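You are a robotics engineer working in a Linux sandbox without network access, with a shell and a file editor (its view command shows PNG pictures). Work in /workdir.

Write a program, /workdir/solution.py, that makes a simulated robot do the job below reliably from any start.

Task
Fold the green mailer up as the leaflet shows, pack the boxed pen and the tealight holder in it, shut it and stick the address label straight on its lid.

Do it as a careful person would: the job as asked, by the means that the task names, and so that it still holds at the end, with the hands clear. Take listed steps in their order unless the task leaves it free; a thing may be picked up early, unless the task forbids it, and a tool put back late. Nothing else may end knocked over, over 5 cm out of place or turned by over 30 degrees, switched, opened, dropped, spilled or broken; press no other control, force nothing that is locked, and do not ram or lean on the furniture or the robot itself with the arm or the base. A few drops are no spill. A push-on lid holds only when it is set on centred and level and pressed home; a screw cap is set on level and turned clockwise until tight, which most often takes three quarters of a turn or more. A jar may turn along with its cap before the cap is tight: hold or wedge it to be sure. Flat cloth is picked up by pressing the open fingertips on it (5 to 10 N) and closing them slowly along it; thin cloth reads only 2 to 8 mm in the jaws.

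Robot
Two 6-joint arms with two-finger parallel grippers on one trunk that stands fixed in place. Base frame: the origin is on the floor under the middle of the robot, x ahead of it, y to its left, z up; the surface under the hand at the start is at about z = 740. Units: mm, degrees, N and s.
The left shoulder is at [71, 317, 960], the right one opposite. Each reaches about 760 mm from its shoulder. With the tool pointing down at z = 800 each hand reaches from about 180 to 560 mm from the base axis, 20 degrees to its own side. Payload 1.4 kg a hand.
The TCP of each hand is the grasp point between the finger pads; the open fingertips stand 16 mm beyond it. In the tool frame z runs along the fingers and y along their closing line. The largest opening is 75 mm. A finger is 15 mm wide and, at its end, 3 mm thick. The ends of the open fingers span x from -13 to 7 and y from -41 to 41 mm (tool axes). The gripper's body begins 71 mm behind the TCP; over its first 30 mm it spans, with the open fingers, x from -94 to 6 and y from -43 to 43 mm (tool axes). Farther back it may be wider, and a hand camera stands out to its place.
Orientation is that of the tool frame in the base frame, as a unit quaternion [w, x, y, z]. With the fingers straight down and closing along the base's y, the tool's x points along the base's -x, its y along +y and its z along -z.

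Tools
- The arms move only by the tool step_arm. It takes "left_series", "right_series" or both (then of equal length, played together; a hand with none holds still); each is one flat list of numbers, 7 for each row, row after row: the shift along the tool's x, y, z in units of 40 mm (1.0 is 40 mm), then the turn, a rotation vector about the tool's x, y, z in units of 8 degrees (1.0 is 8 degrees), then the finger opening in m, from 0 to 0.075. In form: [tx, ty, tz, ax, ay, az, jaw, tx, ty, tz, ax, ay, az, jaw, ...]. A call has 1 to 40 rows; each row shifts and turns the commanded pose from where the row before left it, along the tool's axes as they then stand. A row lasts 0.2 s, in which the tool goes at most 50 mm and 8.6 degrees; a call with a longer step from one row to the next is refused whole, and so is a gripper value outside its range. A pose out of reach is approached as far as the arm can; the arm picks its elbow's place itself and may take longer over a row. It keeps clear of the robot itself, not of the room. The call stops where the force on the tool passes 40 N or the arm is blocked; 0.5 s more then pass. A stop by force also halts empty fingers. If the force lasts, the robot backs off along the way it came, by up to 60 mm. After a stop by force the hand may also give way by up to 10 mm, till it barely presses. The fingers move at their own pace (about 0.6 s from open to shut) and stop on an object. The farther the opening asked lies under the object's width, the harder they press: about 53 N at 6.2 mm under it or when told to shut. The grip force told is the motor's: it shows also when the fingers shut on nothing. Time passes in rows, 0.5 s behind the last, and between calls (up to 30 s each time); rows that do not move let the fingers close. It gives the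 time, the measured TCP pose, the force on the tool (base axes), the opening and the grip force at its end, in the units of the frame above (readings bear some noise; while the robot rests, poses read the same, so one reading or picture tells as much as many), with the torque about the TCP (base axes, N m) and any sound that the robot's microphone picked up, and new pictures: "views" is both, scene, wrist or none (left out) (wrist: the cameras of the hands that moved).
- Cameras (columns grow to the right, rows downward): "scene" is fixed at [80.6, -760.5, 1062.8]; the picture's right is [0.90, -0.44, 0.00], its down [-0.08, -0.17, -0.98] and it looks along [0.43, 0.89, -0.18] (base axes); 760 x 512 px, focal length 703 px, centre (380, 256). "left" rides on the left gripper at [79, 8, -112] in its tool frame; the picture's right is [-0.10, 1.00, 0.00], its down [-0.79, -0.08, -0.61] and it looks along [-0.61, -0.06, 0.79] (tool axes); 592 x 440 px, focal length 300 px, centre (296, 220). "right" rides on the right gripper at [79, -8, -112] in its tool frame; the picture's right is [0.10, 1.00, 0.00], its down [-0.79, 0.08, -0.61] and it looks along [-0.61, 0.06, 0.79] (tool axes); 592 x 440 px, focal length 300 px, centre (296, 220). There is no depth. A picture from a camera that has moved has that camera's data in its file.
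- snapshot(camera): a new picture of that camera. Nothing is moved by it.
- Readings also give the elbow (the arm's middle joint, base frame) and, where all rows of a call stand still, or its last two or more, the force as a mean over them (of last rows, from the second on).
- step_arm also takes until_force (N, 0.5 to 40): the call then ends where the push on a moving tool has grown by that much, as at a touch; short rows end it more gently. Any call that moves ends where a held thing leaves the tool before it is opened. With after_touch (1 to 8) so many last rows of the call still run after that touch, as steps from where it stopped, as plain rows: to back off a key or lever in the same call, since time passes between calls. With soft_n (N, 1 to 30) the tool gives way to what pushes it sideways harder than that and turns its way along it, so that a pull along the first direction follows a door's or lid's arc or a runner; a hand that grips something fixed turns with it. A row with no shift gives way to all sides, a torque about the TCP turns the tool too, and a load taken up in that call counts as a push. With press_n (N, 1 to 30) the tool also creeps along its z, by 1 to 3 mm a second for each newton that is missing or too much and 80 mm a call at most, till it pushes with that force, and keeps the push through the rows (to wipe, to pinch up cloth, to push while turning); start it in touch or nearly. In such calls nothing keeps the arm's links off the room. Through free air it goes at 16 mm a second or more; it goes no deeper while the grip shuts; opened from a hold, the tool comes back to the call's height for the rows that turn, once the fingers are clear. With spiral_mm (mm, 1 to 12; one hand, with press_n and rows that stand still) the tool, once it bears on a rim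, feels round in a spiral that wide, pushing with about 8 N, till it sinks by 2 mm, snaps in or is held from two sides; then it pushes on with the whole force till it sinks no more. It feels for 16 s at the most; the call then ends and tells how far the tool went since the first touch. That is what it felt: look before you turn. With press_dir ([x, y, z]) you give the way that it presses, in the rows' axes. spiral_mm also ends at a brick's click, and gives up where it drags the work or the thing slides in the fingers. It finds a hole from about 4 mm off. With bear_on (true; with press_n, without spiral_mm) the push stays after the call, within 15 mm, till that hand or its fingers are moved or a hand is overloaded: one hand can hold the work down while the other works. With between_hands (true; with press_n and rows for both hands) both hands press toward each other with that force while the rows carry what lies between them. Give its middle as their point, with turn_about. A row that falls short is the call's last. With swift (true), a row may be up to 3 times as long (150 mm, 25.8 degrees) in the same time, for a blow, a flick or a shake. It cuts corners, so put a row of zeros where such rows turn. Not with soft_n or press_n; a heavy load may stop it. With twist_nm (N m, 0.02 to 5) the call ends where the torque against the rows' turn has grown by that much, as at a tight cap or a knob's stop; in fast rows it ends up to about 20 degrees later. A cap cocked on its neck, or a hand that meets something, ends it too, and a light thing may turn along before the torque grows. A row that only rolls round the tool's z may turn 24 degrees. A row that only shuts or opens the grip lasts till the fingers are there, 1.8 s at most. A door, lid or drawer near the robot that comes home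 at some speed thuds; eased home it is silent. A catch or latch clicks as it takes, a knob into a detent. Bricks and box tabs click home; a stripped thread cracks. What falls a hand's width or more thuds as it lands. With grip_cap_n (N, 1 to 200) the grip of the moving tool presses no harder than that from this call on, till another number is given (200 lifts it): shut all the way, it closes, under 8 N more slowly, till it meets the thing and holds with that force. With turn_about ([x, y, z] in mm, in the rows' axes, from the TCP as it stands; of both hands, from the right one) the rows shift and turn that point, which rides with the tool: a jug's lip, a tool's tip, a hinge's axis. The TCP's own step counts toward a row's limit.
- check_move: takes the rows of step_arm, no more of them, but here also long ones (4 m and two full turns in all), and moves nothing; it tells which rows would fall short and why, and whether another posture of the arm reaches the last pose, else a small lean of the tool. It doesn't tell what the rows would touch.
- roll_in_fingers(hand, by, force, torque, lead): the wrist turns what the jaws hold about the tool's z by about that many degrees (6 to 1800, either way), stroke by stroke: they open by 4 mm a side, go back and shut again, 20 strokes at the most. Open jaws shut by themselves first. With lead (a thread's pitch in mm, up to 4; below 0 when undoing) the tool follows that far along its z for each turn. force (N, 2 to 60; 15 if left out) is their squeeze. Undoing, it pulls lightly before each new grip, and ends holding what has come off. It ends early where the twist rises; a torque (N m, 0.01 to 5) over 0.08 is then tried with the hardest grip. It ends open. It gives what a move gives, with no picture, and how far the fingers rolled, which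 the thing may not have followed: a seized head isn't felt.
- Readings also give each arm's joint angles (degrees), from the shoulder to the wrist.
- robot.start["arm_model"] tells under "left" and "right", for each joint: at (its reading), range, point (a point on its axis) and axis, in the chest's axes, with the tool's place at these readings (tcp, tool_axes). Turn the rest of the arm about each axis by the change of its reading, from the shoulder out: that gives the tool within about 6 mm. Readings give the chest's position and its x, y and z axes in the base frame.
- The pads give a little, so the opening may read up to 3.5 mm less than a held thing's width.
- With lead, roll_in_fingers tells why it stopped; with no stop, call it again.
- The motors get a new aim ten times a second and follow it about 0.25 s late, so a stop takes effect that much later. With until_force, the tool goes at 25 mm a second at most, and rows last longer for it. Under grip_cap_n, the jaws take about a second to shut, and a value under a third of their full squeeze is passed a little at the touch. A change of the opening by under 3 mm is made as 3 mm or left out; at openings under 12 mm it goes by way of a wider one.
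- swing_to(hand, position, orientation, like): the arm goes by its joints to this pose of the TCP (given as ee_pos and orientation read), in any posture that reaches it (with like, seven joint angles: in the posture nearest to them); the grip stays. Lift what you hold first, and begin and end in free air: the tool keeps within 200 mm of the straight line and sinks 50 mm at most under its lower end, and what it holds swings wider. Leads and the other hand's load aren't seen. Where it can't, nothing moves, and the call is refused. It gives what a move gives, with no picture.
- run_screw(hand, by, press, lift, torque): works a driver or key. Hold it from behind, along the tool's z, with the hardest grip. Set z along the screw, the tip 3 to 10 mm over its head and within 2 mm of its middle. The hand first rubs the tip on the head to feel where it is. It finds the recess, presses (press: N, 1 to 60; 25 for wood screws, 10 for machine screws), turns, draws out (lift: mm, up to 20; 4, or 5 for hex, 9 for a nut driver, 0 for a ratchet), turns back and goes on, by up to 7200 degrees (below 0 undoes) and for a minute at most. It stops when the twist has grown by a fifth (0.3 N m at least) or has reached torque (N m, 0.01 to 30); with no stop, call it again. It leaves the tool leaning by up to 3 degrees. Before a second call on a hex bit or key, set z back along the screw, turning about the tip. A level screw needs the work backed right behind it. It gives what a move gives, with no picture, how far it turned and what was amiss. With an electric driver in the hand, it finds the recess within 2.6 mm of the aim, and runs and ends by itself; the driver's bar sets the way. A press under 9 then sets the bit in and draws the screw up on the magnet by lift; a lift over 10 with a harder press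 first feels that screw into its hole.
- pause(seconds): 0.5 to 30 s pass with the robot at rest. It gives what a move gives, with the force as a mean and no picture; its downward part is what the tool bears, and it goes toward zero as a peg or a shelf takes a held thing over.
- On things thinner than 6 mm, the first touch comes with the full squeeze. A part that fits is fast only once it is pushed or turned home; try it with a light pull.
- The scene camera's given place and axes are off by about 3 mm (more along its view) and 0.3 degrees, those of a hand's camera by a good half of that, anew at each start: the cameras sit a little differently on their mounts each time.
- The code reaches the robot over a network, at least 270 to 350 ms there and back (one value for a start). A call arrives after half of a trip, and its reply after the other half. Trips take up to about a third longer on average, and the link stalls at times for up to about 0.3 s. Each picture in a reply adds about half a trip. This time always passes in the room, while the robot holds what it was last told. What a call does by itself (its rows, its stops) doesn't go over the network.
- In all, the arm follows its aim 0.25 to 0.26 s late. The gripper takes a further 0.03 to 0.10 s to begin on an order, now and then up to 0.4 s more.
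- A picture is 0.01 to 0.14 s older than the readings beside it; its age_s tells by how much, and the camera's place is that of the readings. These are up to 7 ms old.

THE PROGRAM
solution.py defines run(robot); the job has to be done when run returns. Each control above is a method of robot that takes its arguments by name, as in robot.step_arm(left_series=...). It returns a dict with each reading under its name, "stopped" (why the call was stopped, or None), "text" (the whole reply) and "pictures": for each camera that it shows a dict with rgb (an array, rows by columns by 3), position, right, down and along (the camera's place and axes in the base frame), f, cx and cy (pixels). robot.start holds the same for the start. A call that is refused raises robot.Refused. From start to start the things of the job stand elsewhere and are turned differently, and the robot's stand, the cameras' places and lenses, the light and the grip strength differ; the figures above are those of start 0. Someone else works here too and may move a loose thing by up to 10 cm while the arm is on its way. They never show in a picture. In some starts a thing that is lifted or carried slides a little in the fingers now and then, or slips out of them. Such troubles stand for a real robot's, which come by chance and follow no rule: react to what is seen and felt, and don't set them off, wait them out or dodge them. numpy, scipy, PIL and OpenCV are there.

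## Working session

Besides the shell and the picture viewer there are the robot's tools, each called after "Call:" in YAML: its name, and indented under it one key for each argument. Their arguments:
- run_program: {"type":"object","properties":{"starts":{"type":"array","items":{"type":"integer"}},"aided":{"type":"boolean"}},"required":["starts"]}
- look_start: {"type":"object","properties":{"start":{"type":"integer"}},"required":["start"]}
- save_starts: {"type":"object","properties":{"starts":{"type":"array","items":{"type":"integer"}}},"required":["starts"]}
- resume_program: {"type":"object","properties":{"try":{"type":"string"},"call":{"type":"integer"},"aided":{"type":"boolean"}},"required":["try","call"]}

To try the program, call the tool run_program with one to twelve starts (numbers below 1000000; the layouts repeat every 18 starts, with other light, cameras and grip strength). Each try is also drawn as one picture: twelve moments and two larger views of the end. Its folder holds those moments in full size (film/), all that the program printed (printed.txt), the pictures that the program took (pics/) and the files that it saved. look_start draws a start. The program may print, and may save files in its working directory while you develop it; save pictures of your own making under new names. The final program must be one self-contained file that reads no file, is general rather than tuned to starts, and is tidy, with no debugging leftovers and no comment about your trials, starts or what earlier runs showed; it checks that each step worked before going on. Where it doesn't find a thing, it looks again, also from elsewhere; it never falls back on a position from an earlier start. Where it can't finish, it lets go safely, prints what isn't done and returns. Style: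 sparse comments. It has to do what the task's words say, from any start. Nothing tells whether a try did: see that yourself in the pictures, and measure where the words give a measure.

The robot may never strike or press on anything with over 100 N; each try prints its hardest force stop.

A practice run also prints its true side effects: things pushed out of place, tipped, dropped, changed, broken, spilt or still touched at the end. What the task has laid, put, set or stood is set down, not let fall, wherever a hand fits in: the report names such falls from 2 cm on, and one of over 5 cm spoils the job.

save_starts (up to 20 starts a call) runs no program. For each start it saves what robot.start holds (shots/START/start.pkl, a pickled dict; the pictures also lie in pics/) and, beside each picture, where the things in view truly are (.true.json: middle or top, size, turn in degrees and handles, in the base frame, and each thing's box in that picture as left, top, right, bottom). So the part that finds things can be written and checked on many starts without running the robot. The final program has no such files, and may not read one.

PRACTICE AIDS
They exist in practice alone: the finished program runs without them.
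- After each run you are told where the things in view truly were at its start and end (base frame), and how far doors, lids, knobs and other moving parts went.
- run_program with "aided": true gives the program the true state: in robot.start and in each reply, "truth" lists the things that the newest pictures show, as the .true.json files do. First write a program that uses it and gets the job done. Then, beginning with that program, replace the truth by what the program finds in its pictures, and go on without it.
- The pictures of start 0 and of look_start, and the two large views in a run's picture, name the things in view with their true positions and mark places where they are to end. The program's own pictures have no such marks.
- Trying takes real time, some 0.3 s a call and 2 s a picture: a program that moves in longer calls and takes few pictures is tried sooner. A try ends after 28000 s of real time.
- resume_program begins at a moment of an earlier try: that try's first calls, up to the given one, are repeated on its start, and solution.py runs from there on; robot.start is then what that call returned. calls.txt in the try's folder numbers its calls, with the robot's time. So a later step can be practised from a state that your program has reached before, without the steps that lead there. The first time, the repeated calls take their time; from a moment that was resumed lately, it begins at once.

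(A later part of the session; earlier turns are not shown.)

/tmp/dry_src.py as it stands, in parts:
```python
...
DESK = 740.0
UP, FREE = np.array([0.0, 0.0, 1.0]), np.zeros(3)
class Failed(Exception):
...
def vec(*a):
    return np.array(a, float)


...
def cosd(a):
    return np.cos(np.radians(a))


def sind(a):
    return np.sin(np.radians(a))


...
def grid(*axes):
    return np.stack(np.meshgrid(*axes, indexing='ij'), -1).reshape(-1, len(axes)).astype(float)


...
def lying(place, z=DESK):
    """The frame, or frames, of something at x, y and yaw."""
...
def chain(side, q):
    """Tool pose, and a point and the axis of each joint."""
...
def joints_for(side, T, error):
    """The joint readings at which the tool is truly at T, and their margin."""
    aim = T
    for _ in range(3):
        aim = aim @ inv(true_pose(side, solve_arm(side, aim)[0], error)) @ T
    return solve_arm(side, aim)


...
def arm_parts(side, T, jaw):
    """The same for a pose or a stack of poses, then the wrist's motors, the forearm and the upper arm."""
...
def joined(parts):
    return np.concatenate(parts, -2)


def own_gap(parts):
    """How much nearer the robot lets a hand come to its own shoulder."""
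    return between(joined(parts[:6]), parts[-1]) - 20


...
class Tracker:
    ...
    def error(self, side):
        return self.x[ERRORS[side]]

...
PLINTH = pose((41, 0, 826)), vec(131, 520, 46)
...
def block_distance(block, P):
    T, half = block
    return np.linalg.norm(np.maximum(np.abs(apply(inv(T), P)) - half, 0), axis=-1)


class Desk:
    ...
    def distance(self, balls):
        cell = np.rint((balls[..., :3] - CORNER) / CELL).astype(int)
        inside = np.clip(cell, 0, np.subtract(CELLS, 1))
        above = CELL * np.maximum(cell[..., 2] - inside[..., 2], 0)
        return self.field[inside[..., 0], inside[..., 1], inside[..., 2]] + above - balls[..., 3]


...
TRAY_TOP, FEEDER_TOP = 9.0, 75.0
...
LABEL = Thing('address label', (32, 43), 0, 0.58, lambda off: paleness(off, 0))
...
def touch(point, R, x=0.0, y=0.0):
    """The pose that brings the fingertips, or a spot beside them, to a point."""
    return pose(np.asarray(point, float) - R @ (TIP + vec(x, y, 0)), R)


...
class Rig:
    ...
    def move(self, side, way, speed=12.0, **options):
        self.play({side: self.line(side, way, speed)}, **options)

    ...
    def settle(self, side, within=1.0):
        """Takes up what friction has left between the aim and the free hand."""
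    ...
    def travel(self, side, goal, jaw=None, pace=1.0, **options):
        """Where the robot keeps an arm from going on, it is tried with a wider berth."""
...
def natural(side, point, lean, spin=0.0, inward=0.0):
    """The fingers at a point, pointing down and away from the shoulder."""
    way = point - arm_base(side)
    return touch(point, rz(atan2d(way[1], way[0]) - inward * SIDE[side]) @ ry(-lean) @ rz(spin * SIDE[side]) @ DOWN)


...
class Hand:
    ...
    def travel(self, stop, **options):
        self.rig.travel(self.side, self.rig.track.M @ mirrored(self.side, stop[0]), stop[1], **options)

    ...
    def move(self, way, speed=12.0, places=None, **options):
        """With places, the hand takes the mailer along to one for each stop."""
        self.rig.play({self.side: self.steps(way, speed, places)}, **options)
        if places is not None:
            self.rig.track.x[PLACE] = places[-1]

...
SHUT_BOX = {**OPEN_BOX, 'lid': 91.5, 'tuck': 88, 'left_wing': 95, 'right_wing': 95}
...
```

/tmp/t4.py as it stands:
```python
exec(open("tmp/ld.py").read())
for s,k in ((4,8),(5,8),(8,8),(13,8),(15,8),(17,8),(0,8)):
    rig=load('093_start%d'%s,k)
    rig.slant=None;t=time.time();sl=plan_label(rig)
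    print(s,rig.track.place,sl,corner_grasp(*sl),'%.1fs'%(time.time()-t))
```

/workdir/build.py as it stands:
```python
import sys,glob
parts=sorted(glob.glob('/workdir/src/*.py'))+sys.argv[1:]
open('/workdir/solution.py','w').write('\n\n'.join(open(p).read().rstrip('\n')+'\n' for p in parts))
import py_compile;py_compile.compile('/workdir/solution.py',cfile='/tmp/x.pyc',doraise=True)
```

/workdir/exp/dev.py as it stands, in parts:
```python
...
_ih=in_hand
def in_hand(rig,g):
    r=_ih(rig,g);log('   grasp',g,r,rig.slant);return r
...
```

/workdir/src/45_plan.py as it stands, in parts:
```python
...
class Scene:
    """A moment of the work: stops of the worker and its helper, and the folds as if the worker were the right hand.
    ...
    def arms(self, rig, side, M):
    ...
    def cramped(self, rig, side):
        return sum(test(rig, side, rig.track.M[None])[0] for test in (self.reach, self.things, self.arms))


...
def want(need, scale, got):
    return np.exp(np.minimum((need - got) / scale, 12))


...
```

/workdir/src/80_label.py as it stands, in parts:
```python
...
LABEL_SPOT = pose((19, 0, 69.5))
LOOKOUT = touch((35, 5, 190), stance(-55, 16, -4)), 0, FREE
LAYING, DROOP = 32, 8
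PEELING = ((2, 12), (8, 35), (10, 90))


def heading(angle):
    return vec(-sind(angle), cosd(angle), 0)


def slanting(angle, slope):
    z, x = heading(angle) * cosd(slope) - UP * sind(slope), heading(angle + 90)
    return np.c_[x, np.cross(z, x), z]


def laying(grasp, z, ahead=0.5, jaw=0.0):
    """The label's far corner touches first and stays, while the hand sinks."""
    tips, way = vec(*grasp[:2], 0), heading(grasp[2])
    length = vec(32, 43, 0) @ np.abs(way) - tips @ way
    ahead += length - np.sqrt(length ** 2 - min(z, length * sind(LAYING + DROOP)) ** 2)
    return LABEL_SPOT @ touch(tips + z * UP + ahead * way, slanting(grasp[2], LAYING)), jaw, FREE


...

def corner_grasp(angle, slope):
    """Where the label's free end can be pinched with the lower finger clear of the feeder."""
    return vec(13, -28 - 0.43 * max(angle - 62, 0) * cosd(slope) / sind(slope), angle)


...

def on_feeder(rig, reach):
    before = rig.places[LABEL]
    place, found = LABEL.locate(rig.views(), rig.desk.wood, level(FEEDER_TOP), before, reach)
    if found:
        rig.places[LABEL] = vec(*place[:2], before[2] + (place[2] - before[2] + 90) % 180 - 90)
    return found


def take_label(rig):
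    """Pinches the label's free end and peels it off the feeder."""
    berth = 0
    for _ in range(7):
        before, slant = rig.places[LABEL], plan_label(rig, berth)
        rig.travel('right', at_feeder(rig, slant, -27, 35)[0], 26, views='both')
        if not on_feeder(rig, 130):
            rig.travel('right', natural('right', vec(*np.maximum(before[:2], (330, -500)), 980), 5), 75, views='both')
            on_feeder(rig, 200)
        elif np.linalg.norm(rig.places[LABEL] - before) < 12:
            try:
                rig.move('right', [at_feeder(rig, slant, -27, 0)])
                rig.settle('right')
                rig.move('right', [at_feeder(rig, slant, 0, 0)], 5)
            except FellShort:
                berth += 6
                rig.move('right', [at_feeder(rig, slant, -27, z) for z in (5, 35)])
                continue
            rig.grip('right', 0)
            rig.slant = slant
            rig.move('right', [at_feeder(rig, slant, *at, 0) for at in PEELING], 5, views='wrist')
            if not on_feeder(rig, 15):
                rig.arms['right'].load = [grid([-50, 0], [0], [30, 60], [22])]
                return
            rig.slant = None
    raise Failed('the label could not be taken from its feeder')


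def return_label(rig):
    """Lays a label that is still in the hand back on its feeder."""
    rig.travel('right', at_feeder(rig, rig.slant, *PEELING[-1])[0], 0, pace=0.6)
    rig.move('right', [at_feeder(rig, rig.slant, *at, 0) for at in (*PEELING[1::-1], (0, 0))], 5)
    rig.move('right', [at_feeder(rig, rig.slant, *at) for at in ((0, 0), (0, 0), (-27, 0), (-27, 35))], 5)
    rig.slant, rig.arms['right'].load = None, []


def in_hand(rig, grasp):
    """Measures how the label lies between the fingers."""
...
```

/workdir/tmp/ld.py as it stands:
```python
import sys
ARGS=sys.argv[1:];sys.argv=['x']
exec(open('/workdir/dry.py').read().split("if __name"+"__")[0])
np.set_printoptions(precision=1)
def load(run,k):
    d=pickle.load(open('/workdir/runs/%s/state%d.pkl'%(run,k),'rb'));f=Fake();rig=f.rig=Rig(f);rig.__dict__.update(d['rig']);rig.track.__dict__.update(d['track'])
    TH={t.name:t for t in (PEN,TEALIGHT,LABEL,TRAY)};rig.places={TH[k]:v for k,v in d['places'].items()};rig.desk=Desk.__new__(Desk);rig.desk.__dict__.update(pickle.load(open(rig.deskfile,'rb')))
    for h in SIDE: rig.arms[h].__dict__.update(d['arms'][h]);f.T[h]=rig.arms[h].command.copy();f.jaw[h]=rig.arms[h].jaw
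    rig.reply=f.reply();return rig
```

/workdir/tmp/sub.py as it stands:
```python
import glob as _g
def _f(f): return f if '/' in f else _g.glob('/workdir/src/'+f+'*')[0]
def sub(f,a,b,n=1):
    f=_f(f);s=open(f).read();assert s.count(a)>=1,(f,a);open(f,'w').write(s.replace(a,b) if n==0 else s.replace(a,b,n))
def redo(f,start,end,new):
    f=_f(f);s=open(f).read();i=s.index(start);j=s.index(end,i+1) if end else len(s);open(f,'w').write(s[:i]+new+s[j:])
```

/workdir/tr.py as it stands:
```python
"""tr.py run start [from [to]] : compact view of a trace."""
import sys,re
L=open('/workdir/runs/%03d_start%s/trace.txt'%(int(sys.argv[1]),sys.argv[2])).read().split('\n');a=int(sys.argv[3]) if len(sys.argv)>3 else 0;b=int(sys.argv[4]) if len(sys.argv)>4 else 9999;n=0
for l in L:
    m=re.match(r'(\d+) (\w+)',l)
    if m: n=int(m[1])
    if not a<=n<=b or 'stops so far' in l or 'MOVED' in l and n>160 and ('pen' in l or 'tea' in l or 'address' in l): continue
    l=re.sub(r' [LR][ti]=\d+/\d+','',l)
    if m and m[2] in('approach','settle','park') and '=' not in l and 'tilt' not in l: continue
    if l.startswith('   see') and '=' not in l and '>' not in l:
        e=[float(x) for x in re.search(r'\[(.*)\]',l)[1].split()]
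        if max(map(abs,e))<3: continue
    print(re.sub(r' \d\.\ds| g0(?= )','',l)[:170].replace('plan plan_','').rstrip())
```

```bash
cd /workdir && for s in 8 26 44 10 1 13 15 11 6 14 4 7; do echo "-- $s"; grep -E '^label|grasp|truth|  !|MOVED' runs/095_start$s/trace.txt | cut -c1-230; grep take_label runs/095_start$s/trace.txt | wc -l; done; grep -E 'take_label|return_label' runs/095_start26/trace.txt | cut -c1-120;  grep -E 'take_label|return_label' runs/095_start44/trace.txt | cut -c1-120
```

```text
-- 8
label [ 224.8 -368.5  -96.5] true [224.0, -367.0, 815.0] -96.0 slant [97.5 62. ]
   grasp [ 13.  -36.1  97.5] [ 31.3 -32.8 110. ] [97.5 62. ]
   grasp [ 31.3 -32.8 110. ] [ 31.5 -31.5 109.5] [97.5 62. ]
  truth 9,-5,121 -92.0 36
5
-- 26
label [ 219.5 -367.7  -96.5] true [224.0, -367.0, 815.0] -96.0 slant [97.5 62. ]
   grasp [ 13.  -36.1  97.5] [ 20.7 -31.9 105.5] [97.5 62. ]
   grasp [ 20.7 -31.9 105.5] [ 20.9 -29.9 105. ] [97.5 62. ]
  truth 8,-1,125 -91.0 25
10
-- 44
label [ 223.3 -367.7  -96. ] true [224.0, -367.0, 815.0] -96.0 slant [97.5 62. ]
   grasp [ 13.  -36.1  97.5] [ 22.7 -31.6 101.5] [97.5 62. ]
   grasp [ 22.7 -31.6 101.5] [ 23.6 -30.9 101.5] [97.5 62. ]
  truth 9,-1,125 -91.0 27
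5
-- 10
label [ 234.5 -359.5 -106. ] true [244.0, -358.0, 815.0] -105.0 slant [105.  62.]
   grasp [ 13.  -37.8 105. ] [ 17.7 -34.  108.5] [105.  62.]
   grasp [ 17.7 -34.  108.5] [ 19.2 -33.  108.5] [105.  62.]
  truth 7,3,129 -92.0 25
10
-- 1
label [ 277.3 -359.5 -118.5] true [275.0, -364.0, 815.0] -118.0 slant [97.5 62. ]
   grasp [ 13.  -36.1  97.5] [ 21.8 -31.5 102.5] [97.5 62. ]
   grasp [ 21.8 -31.5 102.5] [ 21.2 -31.2 102.5] [97.5 62. ]
  truth 13,-5,124 -92.0 37
5
-- 13
label [ 265.3 -527.5  -70. ] true [266.0, -524.0, 815.0] -70.0 slant [30. 62.]
   grasp [ 13. -28.  30.] [ 15.3 -49.7  27. ] [30. 56.]
   grasp [ 15.3 -49.7  27. ] [ 14.5 -48.   27.5] [30. 56.]
  truth 6,3,109 -84.0 41
15
-- 15
label [ 322.3 -377.5 -123.5] true [321.0, -381.0, 815.0] -123.0 slant [82.5 50. ]
   grasp [ 13.  -35.4  82.5] [ 15.2 -36.7  93. ] [82.5 50. ]
   grasp [ 15.2 -36.7  93. ] [ 16.1 -35.4  93. ] [82.5 50. ]
  truth 15,0,123 -89.0 38
5
-- 11
label [ 282.5 -466.7  -92. ] true [280.0, -463.0, 815.0] -92.0 slant [60. 56.]
   grasp [ 13. -28.  60.] [ 17.7 -35.2  44.5] [60. 56.]
   grasp [ 17.7 -35.2  44.5] [ 18.9 -35.7  45.5] [60. 56.]
  truth 4,5,111 -83.0 41
  ! 44 right hand out of reach, approached as far as the arm can: row 1 (row 1: the arm can't take that pose from this posture; short by 0.0 mm and 3.0 degrees)
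5
-- 6
label [ 428.8 -457.7  -68. ] true [424.0, -467.0, 815.0] -68.0 slant [30. 45.]
   grasp [ 13. -28.  30.] [ 18.2 -49.5  21. ] [30. 45.]
   grasp [ 18.2 -49.5  21. ] [ 18.7 -48.8  22. ] [30. 45.]
  truth 21,3,105 -84.0 41
5
-- 14
label [ 375.5 -442.   -67. ] true [373.0, -443.0, 815.0] -67.0 slant [30. 45.]
   grasp [ 13. -28.  30.] [ 14.4 -40.5  18.5] [30. 45.]
   grasp [ 14.4 -40.5  18.5] [ 16.7 -43.1  20.5] [30. 45.]
  truth 13,5,109 -86.0 40
5
-- 4
label [ 298.3 -357.2  -84. ] true [301.0, -356.0, 815.0] -84.0 slant [67.5 50. ]
   grasp [ 13.  -30.   67.5] [ 18.7 -32.2  76. ] [67.5 50. ]
   grasp [ 18.7 -32.2  76. ] [ 18.8 -32.   75.5] [67.5 50. ]
  truth 8,6,116 -84.0 39
5
-- 7
label [ 320.  -438.2  -96. ] true [321.0, -441.0, 815.0] -96.0 slant [60. 45.]
   grasp [ 13. -28.  60.] [ 18.2 -28.9  51.5] [60. 45.]
   grasp [ 18.2 -28.9  51.5] [ 18.8 -28.9  52.5] [60. 45.]
  truth 10,10,113 -82.0 40
5
25 take_label:2176 R e 0,-1,-1 F 0,-1,0 g26 dM -67,6,33  lab(253,-298,75 y-39 t0)
26 take_label:2182 R e -1,-2,-1 F 3,3,0 g26 dM -67,6,33  lab(253,-298,75 y-39 t0)
30 take_label:2184 R e 7,1,1 F 4,-1,0 g26 dM -67,6,33  lab(253,-298,76 y-39 t0)
31 take_label:2189 R e 9,6,1 F 2,0,1 g0 dM -67,6,33  lab(253,-298,75 y-39 t0)
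32 take_label:2191 R e 0,0,1 F -1,-2,-1 g0 dM -67,6,33  lab(253,-298,75 y-39 t0)
33 take_label:2176 R e -2,-1,-1 F -4,-3,1 g26 dM -67,6,33  lab(253,-298,75 y-39 t0)
34 take_label:2182 R e -1,-1,0 F 0,0,2 g26 dM -67,6,33  lab(253,-298,75 y-39 t0)
38 take_label:2184 R e 3,1,1 F 3,2,0 g26 dM -67,6,33  lab(253,-298,79 y-39 t0)
39 take_label:2189 R e 2,2,3 F 2,0,1 g0 dM -67,6,33  lab(252,-298,83 y-39 t2)
40 take_label:2191 R e 0,1,0 F 0,-1,-2 g0 dM -67,6,33  lab(247,-293,157 y-57 t54)
55 return_label:2201 R e -1,-1,0 F 0,1,0 g0 dM -67,6,33  lab(246,-292,157 y-56 t54)
56 return_label:2202 R e -2,-1,1 F -2,-1,3 g0 dM -67,6,33  lab(247,-297,81 y-40 t7)
57 return_label:2203 R e -1,-1,0 F -1,1,-2 g26 dM -67,6,33  lab(255,-298,75 y-58 t0)
25 take_label:2176 R e -2,-2,-1 F -1,0,0 g26 dM -63,6,33  lab(253,-298,75 y-39 t0)
26 take_label:2182 R e -1,-1,0 F 1,1,1 g26 dM -63,6,33  lab(253,-298,75 y-39 t0)
30 take_label:2184 R e 3,1,1 F 2,0,0 g26 dM -63,6,33  lab(253,-298,76 y-39 t0)
31 take_label:2189 R e 2,1,7 F 2,0,2 g0 dM -63,6,33  lab(251,-298,83 y-38 t1)
32 take_label:2191 R e 0,1,1 F 0,-1,0 g0 dM -63,6,33  lab(249,-294,153 y-52 t56)
47 return_label:2201 R e -2,0,0 F 0,0,0 g0 dM -63,6,33  lab(246,-293,153 y-52 t56)
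48 return_label:2202 R e -2,-2,4 F -1,0,3 g0 dM -63,6,33  lab(248,-297,81 y-40 t8)
49 return_label:2203 R e 0,0,1 F -1,0,-1 g26 dM -63,6,33  lab(278,-320,95 y-42 t40)
```

```bash
cd /workdir && rm -f /tmp/m.png && python3 - <<'E'
import cv2,glob,numpy as np
T=[]
for s in (6,13,14,11,7,8):
    f=sorted(glob.glob('runs/095_start%d/pics/*_left.png'%s))[-1];im=cv2.imread(f)[20:320,146:446];cv2.putText(im,str(s),(5,20),0,.7,(0,255,255),2);T.append(im)
cv2.imwrite('/tmp/m.png',cv2.resize(np.vstack([np.hstack(T[:3]),np.hstack(T[3:])]),None,fx=1.25,fy=1.25))
E
grep -E 'take_label' runs/095_start13/trace.txt | cut -c1-120; grep -E 'take_label' runs/095_start6/trace.txt | cut -c1-120;  grep -E 'take_label' runs/095_start10/trace.txt | cut -c1-120
```

```text
27 take_label:2176 R e 0,-1,0 F -5,-1,-2 g26 dM -81,-149,26  lab(317,-215,75 y-6 t0)
28 take_label:2182 R e 0,1,-1 F 1,0,0 g26 dM -81,-149,26  lab(317,-215,75 y-6 t0)
32 take_label:2184 R e 6,-5,1 F 4,-2,-1 g26 dM -81,-149,26  lab(317,-215,75 y-6 t0)
33 take_label:2189 R e 6,-3,3 F 2,-2,1 g0 dM -81,-149,26  lab(317,-215,75 y-6 t0)
34 take_label:2191 R e 3,-3,0 F 5,3,-1 g0 dM -81,-149,26  lab(317,-215,75 y-6 t0)
35 take_label:2176 R e 2,-1,0 F -1,0,1 g26 dM -81,-149,26  lab(317,-215,75 y-6 t0)
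36 take_label:2182 R e 1,-1,1 F 1,-1,1 g26 dM -81,-149,26  lab(317,-215,75 y-6 t0)
40 take_label:2184 R e 3,-2,-1 F 2,1,0 g26 dM -81,-149,26  lab(317,-212,80 y-6 t20)
41 take_label:2189 R e 5,-2,0 F 2,0,0 g0 dM -81,-149,26  lab(312,-197,75 y-5 t0)
42 take_label:2191 R e 0,0,0 F 3,-1,0 g0 dM -81,-149,26  lab(312,-197,75 y-5 t0)
43 take_label:2176 R e 3,0,2 F 0,0,1 g26 dM -81,-149,26  lab(312,-197,75 y-5 t0)
44 take_label:2182 R e -1,-1,1 F 0,0,1 g26 dM -81,-149,26  lab(312,-197,75 y-5 t0)
48 take_label:2184 R e 4,0,-1 F 4,0,-1 g26 dM -81,-149,26  lab(312,-197,78 y-5 t0)
49 take_label:2189 R e 1,2,16 F 1,-2,6 g0 dM -81,-149,26  lab(315,-188,90 y-17 t0)
50 take_label:2191 R e 0,1,0 F -2,-1,-2 g0 dM -81,-149,26  lab(310,-198,131 y14 t61)
28 take_label:2176 R e 1,0,0 F -2,-1,1 g26 dM -3,-115,19  lab(334,-82,75 y3 t0)
29 take_label:2182 R e 1,0,-2 F -1,-1,1 g26 dM -3,-115,19  lab(334,-82,75 y3 t0)
33 take_label:2184 R e 6,-4,3 F 5,0,0 g26 dM -3,-115,19  lab(334,-82,75 y3 t0)
34 take_label:2189 R e 10,-5,12 F 4,-3,4 g0 dM -3,-115,19  lab(334,-81,85 y3 t0)
35 take_label:2191 R e -1,-1,0 F 0,0,-1 g0 dM -3,-115,19  lab(323,-79,131 y22 t52)
26 take_label:2176 R e -1,-1,0 F -1,1,1 g26 dM -115,-56,16  lab(279,-131,75 y-31 t0)
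27 take_label:2182 R e 0,0,-1 F 1,-1,3 g26 dM -115,-56,16  lab(279,-131,75 y-31 t0)
31 take_label:2184 R e 6,-2,1 F 5,-1,-1 g26 dM -115,-56,16  lab(279,-131,75 y-31 t0)
32 take_label:2189 R e 5,1,1 F 2,0,0 g0 dM -115,-56,16  lab(278,-131,75 y-32 t0)
33 take_label:2191 R e 0,0,0 F 1,-1,-1 g0 dM -115,-56,16  lab(278,-131,75 y-32 t0)
34 take_label:2176 R e 1,0,-1 F 0,3,0 g26 dM -115,-56,16  lab(278,-131,75 y-32 t0)
35 take_label:2182 R e 0,0,-1 F 3,2,-1 g26 dM -115,-56,16  lab(278,-131,75 y-32 t0)
39 take_label:2184 R e 5,1,1 F 2,0,1 g26 dM -115,-56,16  lab(278,-131,78 y-32 t0)
40 take_label:2189 R e 2,0,3 F 1,0,1 g0 dM -115,-56,16  lab(277,-131,82 y-28 t10)
41 take_label:2191 R e 0,1,1 F 0,-1,-1 g0 dM -115,-56,16  lab(273,-125,161 y-48 t54)
```

View /tmp/m.png

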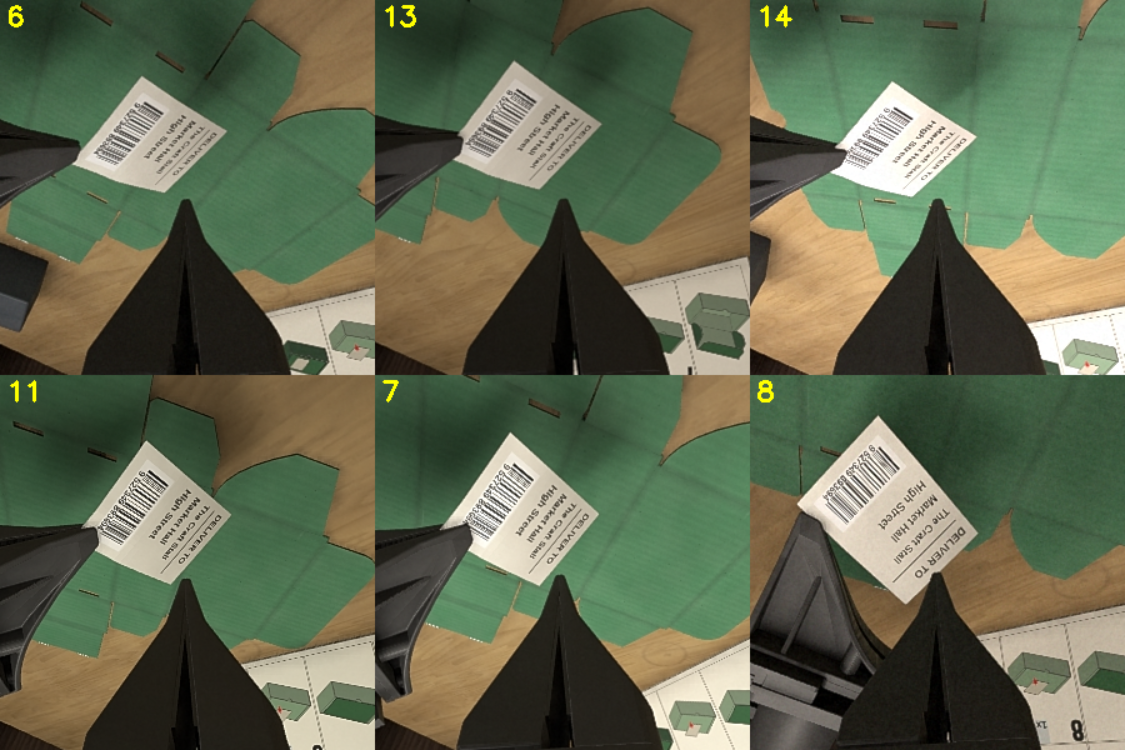

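```bash
cd /workdir && cat > /tmp/e.py <<'E'
exec(open('tmp/sub.py').read())
sub('80_',"touch((35, 5, 190)","touch((24, 20, 190)")
sub('80_',"PEELING = ((2, 12), (8, 35), (10, 90))\n","")
redo('80_',"def corner_grasp","def on_feeder",'''def corner_grasp(angle, slope, depth):
    """The deeper the lower finger dips beside the feeder, the farther from it it has to stay."""
    return vec(31, -29.5 - 0.82 * depth, angle) + depth * heading(angle)


def feeder_way(rig, slant):
    """The lower finger goes under the label's free corner and lifts it: hover, way in, pinch, way up."""
    (angle, slope, depth), R = slant, slanting(*slant[:2])
    F, pinched = lying(rig.places[LABEL], DESK + FEEDER_TOP), corner_grasp(*slant) * vec(1, 1, 0)
    under = pinched + depth * (R[:, 2] - heading(angle))
    wide, before = (depth * sind(slope) + 9) / cosd(slope), under - 22 * heading(min(angle, 90))
    points = [before + UP * 45, before, under] + [pinched + ahead * heading(angle) + z * UP for ahead, z in ((0, 3), (3, 15), (8, 38), (10, 93))]
    return [(F @ touch(point, R, 0, -jaw / 2), jaw, FREE) for point, jaw in zip(points, [wide] * 3 + [0] * 4)]


def plan_label(rig, berth=0.0):
    """The heading, slope and depth at which the right hand best takes the label and lays it on the lid."""
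    def cost(slant):
        T, grasp = np.array([stop[0] for stop in feeder_way(rig, slant)])[[0, 1, 2, 6]], corner_grasp(*slant)
        joints, margins = zip(*(joints_for('right', P, rig.track.error('right')) for P in T))
        read = arm_parts('right', np.array([chain('right', q)[0] for q in joints]), 35)
        balls = joined(read[:-1])
        body = min((block_distance(PLINTH, balls[..., :3]) - balls[..., 3]).min(), own_gap(read).min())
        room = rig.desk.distance(joined(arm_parts('right', T, 35)[2:-1])).min()
        at_box = Scene([laying(grasp + (0, 0, off), *at) for off in (-9, 9) for at in ((75,), (7, -40))], [LOOKOUT], **SHUT_BOX)
        return (want(12, 5, min(margins)) + want(12 + berth, 5, body) + want(5, 5, room) + at_box.cramped(rig, 'right')
                + want(100, 7, 185 - slant[0]) / 4 + np.abs(slant - (55, 45, 15)) @ (1 / 50, 1 / 10, 1 / 3))

    return min(grid(np.arange(22.5, 106, 7.5), [45, 50, 56, 62], [15, 9]), key=cost)


''')
redo('80_',"def take_label","def in_hand",'''def take_label(rig):
    """Pinches the label's free corner and peels it off the feeder."""
    berth = 0
    for _ in range(7):
        before, slant = rig.places[LABEL], plan_label(rig, berth)
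        rig.travel('right', *feeder_way(rig, slant)[0][:2], views='both')
        if not on_feeder(rig, 130):
            rig.travel('right', natural('right', vec(*np.maximum(before[:2], (330, -500)), 980), 5), 75, views='both')
            on_feeder(rig, 200)
        elif np.linalg.norm(rig.places[LABEL] - before) < 12:
            way = feeder_way(rig, slant)
            try:
                rig.move('right', way[1:2])
                rig.settle('right')
                rig.move('right', way[2:3], 5)
            except FellShort:
                berth += 6
                rig.move('right', way[1::-1])
                continue
            rig.slant = slant
            rig.move('right', way[3:4] * 3 + way[4:], 4, views='wrist')
            if not on_feeder(rig, 30):
                rig.arms['right'].load = [grid([-50, 0], [0], [30, 60], [22])]
                return
            rig.slant = None
    raise Failed('the label could not be taken from its feeder')


def return_label(rig):
    """Lays a label that is still in the hand back on its feeder."""
    way = feeder_way(rig, rig.slant)
    rig.travel('right', way[-1][0], 0, pace=0.6)
    rig.slant, rig.arms['right'].load = None, []
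    rig.move('right', way[::-1], 5)


''')
E
python3 /tmp/e.py; python3 /tmp/t4.py; python3 build.py exp/dev.py; for s in 4 5 8 13 15 17 0; do grep '== shut' runs/093_start$s/trace.txt; done
```

```text
4 [404.8  76.8 -73.7] [52.5 50.  15. ] [ 19.1 -32.7  52.5] 0.9s
5 [398.9  86.5 -78.2] [45. 45. 15.] [ 20.4 -31.2  45. ] 0.9s
8 [390.7  66.  -80.4] [97.5 62.   9. ] [ 22.1 -38.1  97.5] 0.9s
13 [376.2 -19.2 -94.2] [82.5 62.  15. ] [ 16.1 -39.8  82.5] 0.9s
15 [384.6  65.1 -81.3] [82.5 50.  15. ] [ 16.1 -39.8  82.5] 0.9s
17 [426.6  44.2 -82.6] [60. 45. 15.] [ 18.  -34.3  60. ] 0.9s
0 [393.7  78.3 -78.7] [60. 45. 15.] [ 18.  -34.3  60. ] 0.9s
== shut the lid done: call 271 t 840
== shut the lid done: call 239 t 752
== shut the lid done: call 301 t 923
== shut the lid done: call 244 t 781
== shut the lid done: call 237 t 762
== shut the lid done: call 238 t 724
== shut the lid done: call 271 t 903
```

Call:
resume_program:
  try: "093_start8"
  call: 301
  aided: true

```text
start 8: the program ran to its end; ended at 1018 s after 33 calls; force stops 0; side effects: none; picture: runs/096_start8/film.png
truly, at the start (base frame, mm): green mailer middle [336.0, 7.0, 741.0], turned -57.0 degrees; boxed pen middle [238.0, 454.0, 758.0], turned 40.0 degrees; green mailer inside top [340.0, 9.0, 743.0], turned -57.0 degrees; tealight holder middle [310.0, 395.0, 759.0], turned 38.0 degrees; address label middle [224.0, -367.0, 815.0], turned -96.0 degrees; green mailer front wall middle [259.0, -45.0, 741.0], turned to 0.0 degrees (shut 90.0, open 0.0); green mailer left front ear middle [193.0, 57.0, 741.0], turned to -0.0 degrees (shut 90.0, open 0.0); order board middle [269.0, 414.0, 744.0], turned 38.0 degrees; green mailer left outer wall middle [263.0, 118.0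, 741.0], turned to -0.0 degrees (shut 90.0, open 0.0); green mailer left lid wing middle [430.0, 203.0, 741.0], turned to 0.0 degrees (shut 90.0, open 0.0); green mailer right front ear middle [326.0, -145.0, 741.0], turned to -0.0 degrees (shut 90.0, open 0.0); green mailer back wall middle [415.0, 58.0, 741.0], turned to -0.0 degrees (shut 90.0, open 0.0); green mailer left back ear middle [347.0, 159.0, 741.0], turned to 0.0 degrees (shut 90.0, open 0.0); green mailer right outer wall middle [410.0, -104.0, 741.0], turned to -0.0 degrees (shut 90.0, open 0.0); green mailer left wall top middle [243.0, 149.0, 741.0], turned to 0.0 degrees (shut 90.0, open 0.0); green mailer left inner wall middle [222.0, 181.0, 741.0], turned to 0.0 degrees (shut 90.0, open 0.0)
truly, at the end (base frame, mm): green mailer middle [386.0, 68.0, 741.0], turned -80.0 degrees; address label middle [389.0, 50.0, 810.0], turned -78.0 degrees; label feeder middle [264.0, -371.0, 777.0], turned -96.0 degrees; order board middle [267.0, 417.0, 744.0], turned 38.0 degrees; green mailer left wall top middle [370.0, 162.0, 811.0], turned to 80.5 degrees (shut 90.0, open 0.0); green mailer left outer wall middle [370.0, 165.0, 776.0], turned to 89.7 degrees (shut 90.0, open 0.0); green mailer left inner wall middle [371.0, 158.0, 778.0], turned to 98.8 degrees (shut 90.0, open 0.0); green mailer left lid wing middle [374.0, 148.0, 783.0], turned to 103.1 degrees (shut 90.0, open 0.0); green mailer lid middle [387.0, 68.0, 808.0], turned to 91.4 degrees (shut 90.0, open 0.0); green mailer front wall middle [328.0, 58.0, 776.0], turned to 89.4 degrees (shut 90.0, open 0.0); green mailer tuck flap middle [331.0, 58.0, 775.0], turned to 88.3 degrees (shut 90.0, open 0.0); green mailer back wall middle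 [444.0, 78.0, 776.0], turned to 90.9 degrees (shut 90.0, open 0.0); green mailer right wall top middle [402.0, -26.0, 811.0], turned to 80.7 degrees (shut 90.0, open 0.0); green mailer right front ear middle [370.0, -31.0, 775.0], turned to 89.5 degrees (shut 90.0, open 0.0); green mailer right outer wall middle [403.0, -29.0, 776.0], turned to 89.7 degrees (shut 90.0, open 0.0); green mailer right inner wall middle [402.0, -22.0, 778.0], turned to 98.7 degrees (shut 90.0, open 0.0)
truly, parts that move: green mailer front wall turns from 90 (shut) to 0 (open) degrees: 0 at the start, 0 to 149.7 on the way, 89.4 at the end; green mailer left front ear turns from 90 (shut) to 0 (open) degrees: -0 at the start, -29.5 to 172 on the way, 89.5 at the end; green mailer left outer wall turns from 90 (shut) to 0 (open) degrees: -0 at the start, -2.8 to 90.4 on the way, 89.7 at the end; green mailer left lid wing turns from 90 (shut) to 0 (open) degrees: 0 at the start, -27.1 to 172 on the way, 103.1 at the end; green mailer right front ear turns from 90 (shut) to 0 (open) degrees: -0 at the start, -30.1 to 172 on the way, 89.5 at the end; green mailer back wall turns from 90 (shut) to 0 (open) degrees: -0 at the start, -0 to 142.9 on the way, 90.9 at the end; green mailer left back ear turns from 90 (shut) to 0 (open) degrees: 0 at the start, -35.5 to 169.7 on the way, 89.5 at the end; green mailer right outer wall turns from 90 (shut) to 0 (open) degrees: -0 at the start, -0 to 90.4 on the way, 89.7 at the end
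calls 333 334
```

```bash
cd /workdir; ls runs | tail -2; cut -c1-150 runs/096_start8/trace.txt
```

```text
095_start8
096_start8
resume 923.1_[2 off 3.6
302 take_label:2180 R e -1,2,0 F 1,1,0 g36 dM -3,0,0  lab(400,-235,75 y-16 t0)
303 take_label:2187 R e -2,-1,0 F 4,3,0 g36 dM -3,0,0  lab(400,-235,75 y-16 t0)
304 settle:1032 R e -2,-1,-1 F -2,0,0 g36 dM -3,0,0 
305 settle:1032 R e 0,0,-1 F 0,0,0 g36 dM -3,0,0 
306 take_label:2189 R e 2,0,2 F 4,2,-1 g36 dM -3,0,0  lab(400,-235,75 y-16 t0)
307 take_label:2195 R e 1,-1,1 F 0,0,0 g0 dM -3,0,0  lab(407,-235,158 y-41 t64)
308 stick_label:2230 R e -2,0,-1 F 0,6,-1 g0 dM -3,0,0  lab(14,1,132 y-10 t37)
309 approach:1327 L e 1,3,0 F -1,-1,-1 g0 dM -3,0,0 
   see approach:1328 0.5s err [3. 1. 0.] Lw=95/103
310 stick_label:2233 R e -1,0,1 F 0,-1,-2 g0 dM -3,-1,0  lab(13,1,124 y-10 t37)
311 settle:1032 R e 0,0,0 F 0,-1,0 g0 dM -3,-1,0 
   grasp [ 22.1 -38.1  97.5] [ 24.4 -34.9 105.5] [97.5 62.   9. ]
313 stick_label:2233 R e 1,-1,-1 F 0,-7,0 g0 dM -3,-1,0  lab(12,-2,122 y-2 t37)
314 settle:1032 R e 0,0,0 F 0,-3,-1 g0 dM -3,-1,0 
   grasp [ 24.4 -34.9 105.5] [ 24.  -35.2 105.5] [97.5 62.   9. ]
316 stick_label:2236 R e 0,1,1 F 0,0,1 g0 dM -3,-1,0  lab(11,-1,119 y-2 t37)
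317 settle:1032 R e 0,-1,-2 F 2,1,2 g0 dM -3,-1,0 
318 settle:1032 R e 0,-1,-1 F 1,-2,0 g0 dM -3,-1,0 
319 settle:1032 R e 0,0,-2 F 0,0,-1 g0 dM -3,-1,0 
320 stick_label:2239 R e -1,0,1 F 0,-1,0 g0 dM -3,-1,0  lab(15,-1,77 y3 t8)
321 stick_label:2241 L e -1,-1,-1 F -3,-2,0 g0 dM -3,-1,0  lab(15,-1,77 y3 t7)
322 stick_label:2242 L e -1,0,1 F -3,-3,8 g0 dM -3,-1,0  lab(16,-1,77 y3 t8)
323 stick_label:2243 R e -1,0,2 F -2,-8,2 g14 dM -3,-1,0  lab(18,0,71 y2 t4)
324 stick_label:2244 L e 0,0,2 F 1,0,-1 g0 dM -3,-1,0  lab(18,0,70 y2 t2)
325 park:1094 R e 0,0,1 F -1,2,0 g14 dM -3,-1,0 
326 approach:1327 L e -1,1,1 F -2,-3,-2 g60 dM -3,-1,0 
   see approach:1328 0.2s err [ 3.8  0.7 -0.1] Lw=95/103
327 label:2265 L e 0,0,-1 F 1,0,1 g0 dM -4,-1,0  lab(18,0,70 y2 t2)
328 label:2267 L e 0,0,0 F 2,2,-3 g0 dM -4,-1,0  lab(18,0,70 y2 t2)
330 label:2267 L e -1,0,2 F -1,0,-3 g0 dM -4,-1,0  lab(18,0,70 y2 t2)
332 label:2267 L e -1,2,0 F -1,0,-2 g0 dM -4,-1,0  lab(18,0,70 y2 t2)
333 label:2268 L e 0,1,0 F -7,-7,-3 g0 dM -4,-1,0  lab(18,0,70 y2 t2)
== stick on the label done: call 333 t 1015
334 park:1094 L e -1,1,0 F 0,1,1 g0 dM -4,-1,0 
== clear the hands done: call 334 t 1018
```

```bash
cd /workdir && python3 tr.py 93 1 62 100 | cut -c1-170
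```

```text
62 take_ear:1561 R e 0,1,-1 F -1,-2,1 g2 dM 6,-3,1 Rfe=40
63 take_ear:1564 L e 1,0,0 F -1,0,-2 dM 6,-3,1
   plan turn_wall:1573 right 13.9 467,-34,-92 way 0
65 turn_wall:1575 R e -4,3,-1 F -4,-2,2 g2 dM 8,-16,-9 tilt 1 front=55 Rfe=16 back=66
66 turn_wall:1575 R e -2,4,0 F 2,3,1 g2 dM -6,-6,5 tilt 1 front=88 Rfe=-14
67 turn_wall:1575 R e -5,5,-2 F -2,-1,8 g2 dM 21,-11,-9 tilt 1 front=127 Rfe=-7 back=63 lid=0
   see raise_front:1602 err [-6.   2.3 -0.2] front=108/127 R>5,-5,0
   see approach:1317 err [-6.3  1.6 -0.7] front=108/128
71 raise_front:1605 L e -19,-14,-40 F 3,4,0 dM 6,-2,1
72 let_go:1015 R e 0,0,0 F -1,-5,0 g36 dM 14,-4,-1 front=114 Rfe=0
73 press:1139 L e -18,-24,-38 F -1,-6,8 dM 30,-7,-5 front=123 back=61
74 press:1139 L e -19,-28,-32 F -4,-11,13 dM 30,-7,-5 front=125
75 press:1139 L e -18,-32,-26 F -3,-5,17 dM 30,-7,-5
76 press:1139 L e -18,-34,-21 F -4,-6,20 dM 30,-7,-5
77 press:1139 L e -17,-37,-16 F -3,-2,24 dM 30,-7,-5 front=128 Lfe=0
78 press:1139 L e -17,-38,-12 F -5,-4,30 dM 30,-7,-5
79 raise_front:1608 L e -1,0,-1 F 3,4,-1 dM 58,-19,-14 front=75
   see raise_front:1610 err [-5.4  0.2  0.2] L>19,-60,0 R>-1,-9,1
== raise the front wall done: call 80 t 286
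   plan plan:1426 left 15.7 407,-54,-100 way 1
   plan plan:1426 right 41.6 427,-14,-88 way 1
   see approach:1317 err [-4.2  0.   0.2]
83 take_hold:1401 R e -1,-2,-1 F 0,1,1 g36 dM 4,0,0
84 take_hold:1402 R e -2,0,-1 F -1,0,2 g2 dM -4,4,1 front=89
   see take_hold:1403 err [-5.2  0.5 -0.5] front=73/89 R>1,10,0
85 carry:1415 R e -1,2,0 F 0,0,2 g2 dM -109,-9,11
   see carry:1417 err [-6.   2.3 -0.3] front=73/88
86 arrange:1438 R e -1,1,-1 F 0,1,1 g35 dM 6,-2,0 front=75
87 arrange:1439 R e 1,0,-1 F -5,3,-2 g35 dM 6,-2,0
   see arrange:1440 err [-5.3  2.1 -0.3]
   see approach:1317 err [-5.2  2.5 -0.3]
89 take_hold:1401 R e 8,5,5 F 5,5,3 g45 dM 5,-3,0 Lbe=-6
90 take_hold:1402 R e 0,0,1 F 0,0,1 g2 dM 4,-2,0
   see take_hold:1403 err [-5.1  2.  -0.6]
91 first_side:1760 R e 1,1,-2 F 2,2,6 g2 dM 6,-2,0 tilt 1 back=84
   see first_side:1762 err [-4.6  1.7 -0.3]
92 approach:1316 L e -1,3,6 F 0,6,1 dM 5,-1,0 tilt 1
   see approach:1317 err [-6.2  0.4 -0.1]
93 push_ears:1706 L e 0,-2,-5 F -1,-2,1 dM 6,0,0 tilt 1
94 push_ears:1707 L e 0,11,10 F -2,-6,2 dM 6,1,0 tilt 1 Lo=-1 Lbe=166
95 push_ears:1708 L e -1,-1,-4 F 2,-2,-1 dM 6,1,0 tilt 1 Lbe=85
   see push_ears:1709 err [-4.9  0.5 -0.7]
96 approach:1316 L e 0,0,-3 F -1,1,-1 dM 5,0,1 tilt 1
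   see approach:1317 err [-5.2 -0.1 -0.6]
97 push_ears:1706 L e 1,-3,-2 F 0,1,1 dM 5,0,1 tilt 1
98 push_ears:1707 L e 7,-17,-10 F -1,-6,3 dM 1,-1,3 tilt 1 front=69 Lfe=172
99 push_ears:1708 L e 0,-1,-3 F 1,0,-2 dM 2,-1,2 tilt 1 Lfe=90
   see push_ears:1709 err [-5.1 -0.2 -0.3] L>-2,6,0
100 first_side:1764 L e 0,-1,-1 F 0,0,-1 dM 5,1,0 tilt 1
```

```bash
cd /workdir && for s in 0 1 2 4 5 8 13 15 17; do echo "-- $s"; grep -E 'raise_front|press:' runs/093_start$s/trace.txt | grep -E 'press:|raise_front' | tail -12 | grep -v -E '^   plan' | cut -c1-110 | awk '{print}' | tail -9 | grep -E 'press|front=' ; done
```

```text
-- 0
76 raise_front:1605 R e 5,0,-5 F 3,-7,13 g0 dM 0,1,1 front=132
78 press:1139 R e 6,-7,-6 F 2,-7,14 g0 dM 0,1,1 Rfe=-11 front=143 Lfe=-12
79 press:1139 R e 5,-9,-2 F 5,-10,19 g0 dM 0,1,1 Rfe=-19 front=146 Lfe=-20
80 press:1139 R e 5,-11,1 F 3,-5,20 g0 dM 0,1,1 Rfe=-27 front=149 Lfe=-27
81 press:1139 R e 5,-13,5 F 5,-9,25 g0 dM 0,1,1 Rfe=-33 front=150 Lfe=-33
82 press:1139 R e 4,-14,7 F 5,-7,28 g0 dM 0,1,1 Rfe=-42 front=153 Lfe=-43
83 press:1139 R e 5,-16,3 F 5,-4,29 g0 dM 0,1,1 Rfe=-60 front=159 Lfe=-60
84 raise_front:1608 R e 2,3,0 F -2,5,0 g0 dM 7,3,2 Rfe=-35 front=92 Lfe=-35
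-- 1
73 press:1139 L e -18,-24,-38 F -1,-6,8 g0 dM 30,-7,-5 front=123 back=61
74 press:1139 L e -19,-28,-32 F -4,-11,13 g0 dM 30,-7,-5 front=125
75 press:1139 L e -18,-32,-26 F -3,-5,17 g0 dM 30,-7,-5 
76 press:1139 L e -18,-34,-21 F -4,-6,20 g0 dM 30,-7,-5 
77 press:1139 L e -17,-37,-16 F -3,-2,24 g0 dM 30,-7,-5 front=128 Lfe=0
78 press:1139 L e -17,-38,-12 F -5,-4,30 g0 dM 30,-7,-5 
79 raise_front:1608 L e -1,0,-1 F 3,4,-1 g0 dM 58,-19,-14 front=75
-- 2
103 raise_front:1605 R e 4,-8,-8 F 2,-7,11 g0 dM -1,2,1 front=130
105 press:1139 R e 5,-15,-12 F 1,-6,13 g0 dM -1,2,1 front=141 Rfe=-8
106 press:1139 R e 4,-18,-8 F 3,-6,17 g0 dM -1,2,1 front=144 Rfe=-15 Lfe=-17
107 press:1139 R e 2,-22,-3 F 6,-12,20 g0 dM -1,2,1 front=147 Rfe=-21 Lfe=-23
108 press:1139 R e 3,-23,0 F 3,-5,25 g0 dM -1,2,1 front=148 Rfe=-27 Lfe=-28
109 press:1139 R e 2,-25,3 F 3,-3,28 g0 dM -1,2,1 front=150 Rfe=-32 Lfe=-32
110 press:1139 R e 0,0,0 F 1,-1,2 g0 dM 0,3,1 front=145 Rfe=-27 Lfe=-27
TROUBLE @110 stopped in row 1 (right hand): the arm was blocked (hand on  raise_front:1607 press:1139 move:113
-- 4
74 raise_front:1605 R e 4,-7,-8 F -1,-3,11 g0 dM 0,1,0 front=131
76 press:1139 R e 6,-18,-9 F 1,-6,13 g0 dM 0,1,1 front=140 Rfe=-6 Lfe=-7
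77 press:1139 R e 6,-20,-5 F 3,-7,18 g0 dM 0,1,1 front=143 Rfe=-13 Lfe=-14
78 press:1139 R e 5,-22,-2 F 5,-6,23 g0 dM 0,1,1 front=146 Rfe=-21 Lfe=-22
79 press:1139 R e 5,-24,2 F 5,-8,28 g0 dM 0,1,1 front=148 Rfe=-27 Lfe=-27
80 raise_front:1608 R e -1,0,2 F -1,2,-1 g0 dM 26,6,6 front=86 Rfe=-11 Lfe=-5
-- 5
83 raise_front:1605 R e 4,-8,-10 F -2,0,8 g0 dM 4,2,1 front=130 Rbe=-9
85 press:1139 R e 5,-17,-9 F 5,-6,15 g0 dM 4,2,1 Lfe=-6 front=140 Rfe=-5
86 press:1139 R e 6,-19,-5 F 3,-4,18 g0 dM 5,2,1 Lfe=-14 front=143 Rfe=-13
87 press:1139 R e 5,-22,-1 F 7,-8,23 g0 dM 5,2,1 Lfe=-22 front=147 Rfe=-21
88 press:1139 R e 5,-23,2 F 5,-6,28 g0 dM 5,2,1 Lfe=-28 front=149 Rfe=-27
89 press:1139 R e 6,-26,2 F 5,-6,31 g0 dM 5,2,1 Lfe=-34 front=151 Rfe=-34
90 raise_front:1608 R e 0,0,0 F -3,5,-2 g0 dM 29,4,5 Lfe=-15 front=88 Rfe=-17
-- 8
73 raise_front:1605 L e -4,-8,-11 F -3,-5,12 g0 dM 2,-9,-1 front=129
75 press:1139 L e -7,-20,-14 F -2,-10,14 g0 dM 2,-9,-1 front=139 Lfe=-4 Rfe=-5
76 press:1139 L e -7,-24,-9 F -3,-5,18 g0 dM 2,-9,-1 front=142 Lfe=-10 Rfe=-12
77 press:1139 L e -7,-26,-5 F -4,-5,22 g0 dM 2,-9,-1 front=145 Lfe=-18 Rfe=-19
78 press:1139 L e -7,-28,-1 F -4,-5,27 g0 dM 2,-9,-1 front=147 Lfe=-24 Rfe=-25
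79 press:1139 L e -7,-32,-2 F -8,-7,30 g0 dM 2,-9,-1 front=149 Lfe=-29 Rfe=-30
80 raise_front:1608 L e -1,0,-1 F 2,1,-1 g0 dM 27,-9,-7 front=87 Lfe=-13 Rfe=-6 back=63
-- 13
89 raise_front:1605 L e -6,-7,-8 F 0,-1,9 g0 dM -2,0,-1 front=130
91 press:1139 L e -8,-15,-10 F -2,-4,15 g0 dM -2,0,-1 Rfe=-10 front=141 Lfe=-9
92 press:1139 L e -7,-18,-7 F -4,-5,19 g0 dM -2,0,-1 Rfe=-18 front=145 Lfe=-17
93 press:1139 L e -7,-21,-3 F -8,-8,25 g0 dM -2,0,-1 Rfe=-25 front=148 Lfe=-24
94 press:1139 L e -7,-22,1 F -4,-4,28 g0 dM -2,0,-1 Rfe=-31 front=150 Lfe=-30
95 press:1139 L e -7,-25,-1 F -6,-4,28 g0 dM -2,0,-1 Rfe=-39 front=152 Lfe=-38
96 raise_front:1608 L e -1,0,0 F 3,2,-1 g0 dM 8,-3,0 Rfe=-19 front=89 Lfe=-20
-- 15
84 raise_front:1605 R e 7,-9,-11 F -2,-1,5 g0 dM -2,2,1 Rfe=0 front=129
86 press:1139 R e 10,-20,-13 F 2,-5,13 g0 dM -1,2,1 Rfe=-3 front=138 Lfe=-3
87 press:1139 R e 9,-24,-9 F 4,-9,21 g0 dM -1,2,1 Rfe=-9 front=142 Lfe=-10
88 press:1139 R e 9,-26,-5 F 5,-5,23 g0 dM -1,2,1 Rfe=-18 front=145 Lfe=-19
89 press:1139 R e 8,-28,-3 F 7,-8,29 g0 dM -1,2,1 Rfe=-25 front=148 Lfe=-26
90 raise_front:1608 R e -1,0,0 F -2,3,-1 g0 dM 26,6,7 Rfe=-10 front=86 Lfe=-3
-- 17
80 raise_front:1605 R e 4,-7,-8 F 0,-2,10 g0 dM -1,0,1 front=130
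82 press:1139 R e 6,-16,-10 F 4,-8,17 g0 dM -1,0,1 Lfe=-6 Rfe=-5 front=140
83 press:1139 R e 6,-19,-5 F 5,-8,20 g0 dM -1,0,1 Lfe=-14 Rfe=-13 front=144
84 press:1139 R e 5,-21,-2 F 6,-6,22 g0 dM -1,0,1 Lfe=-22 Rfe=-21 front=146
85 press:1139 R e 5,-23,2 F 5,-5,27 g0 dM -1,0,1 Lfe=-28 Rfe=-27 front=149
86 press:1139 R e 5,-26,1 F 5,-5,29 g0 dM -1,0,1 Lfe=-33 Rfe=-33 front=150
87 raise_front:1608 R e 1,-2,-2 F 2,-2,-1 g0 dM 21,3,5 Lfe=-11 Rfe=-16 front=87 back=63
```

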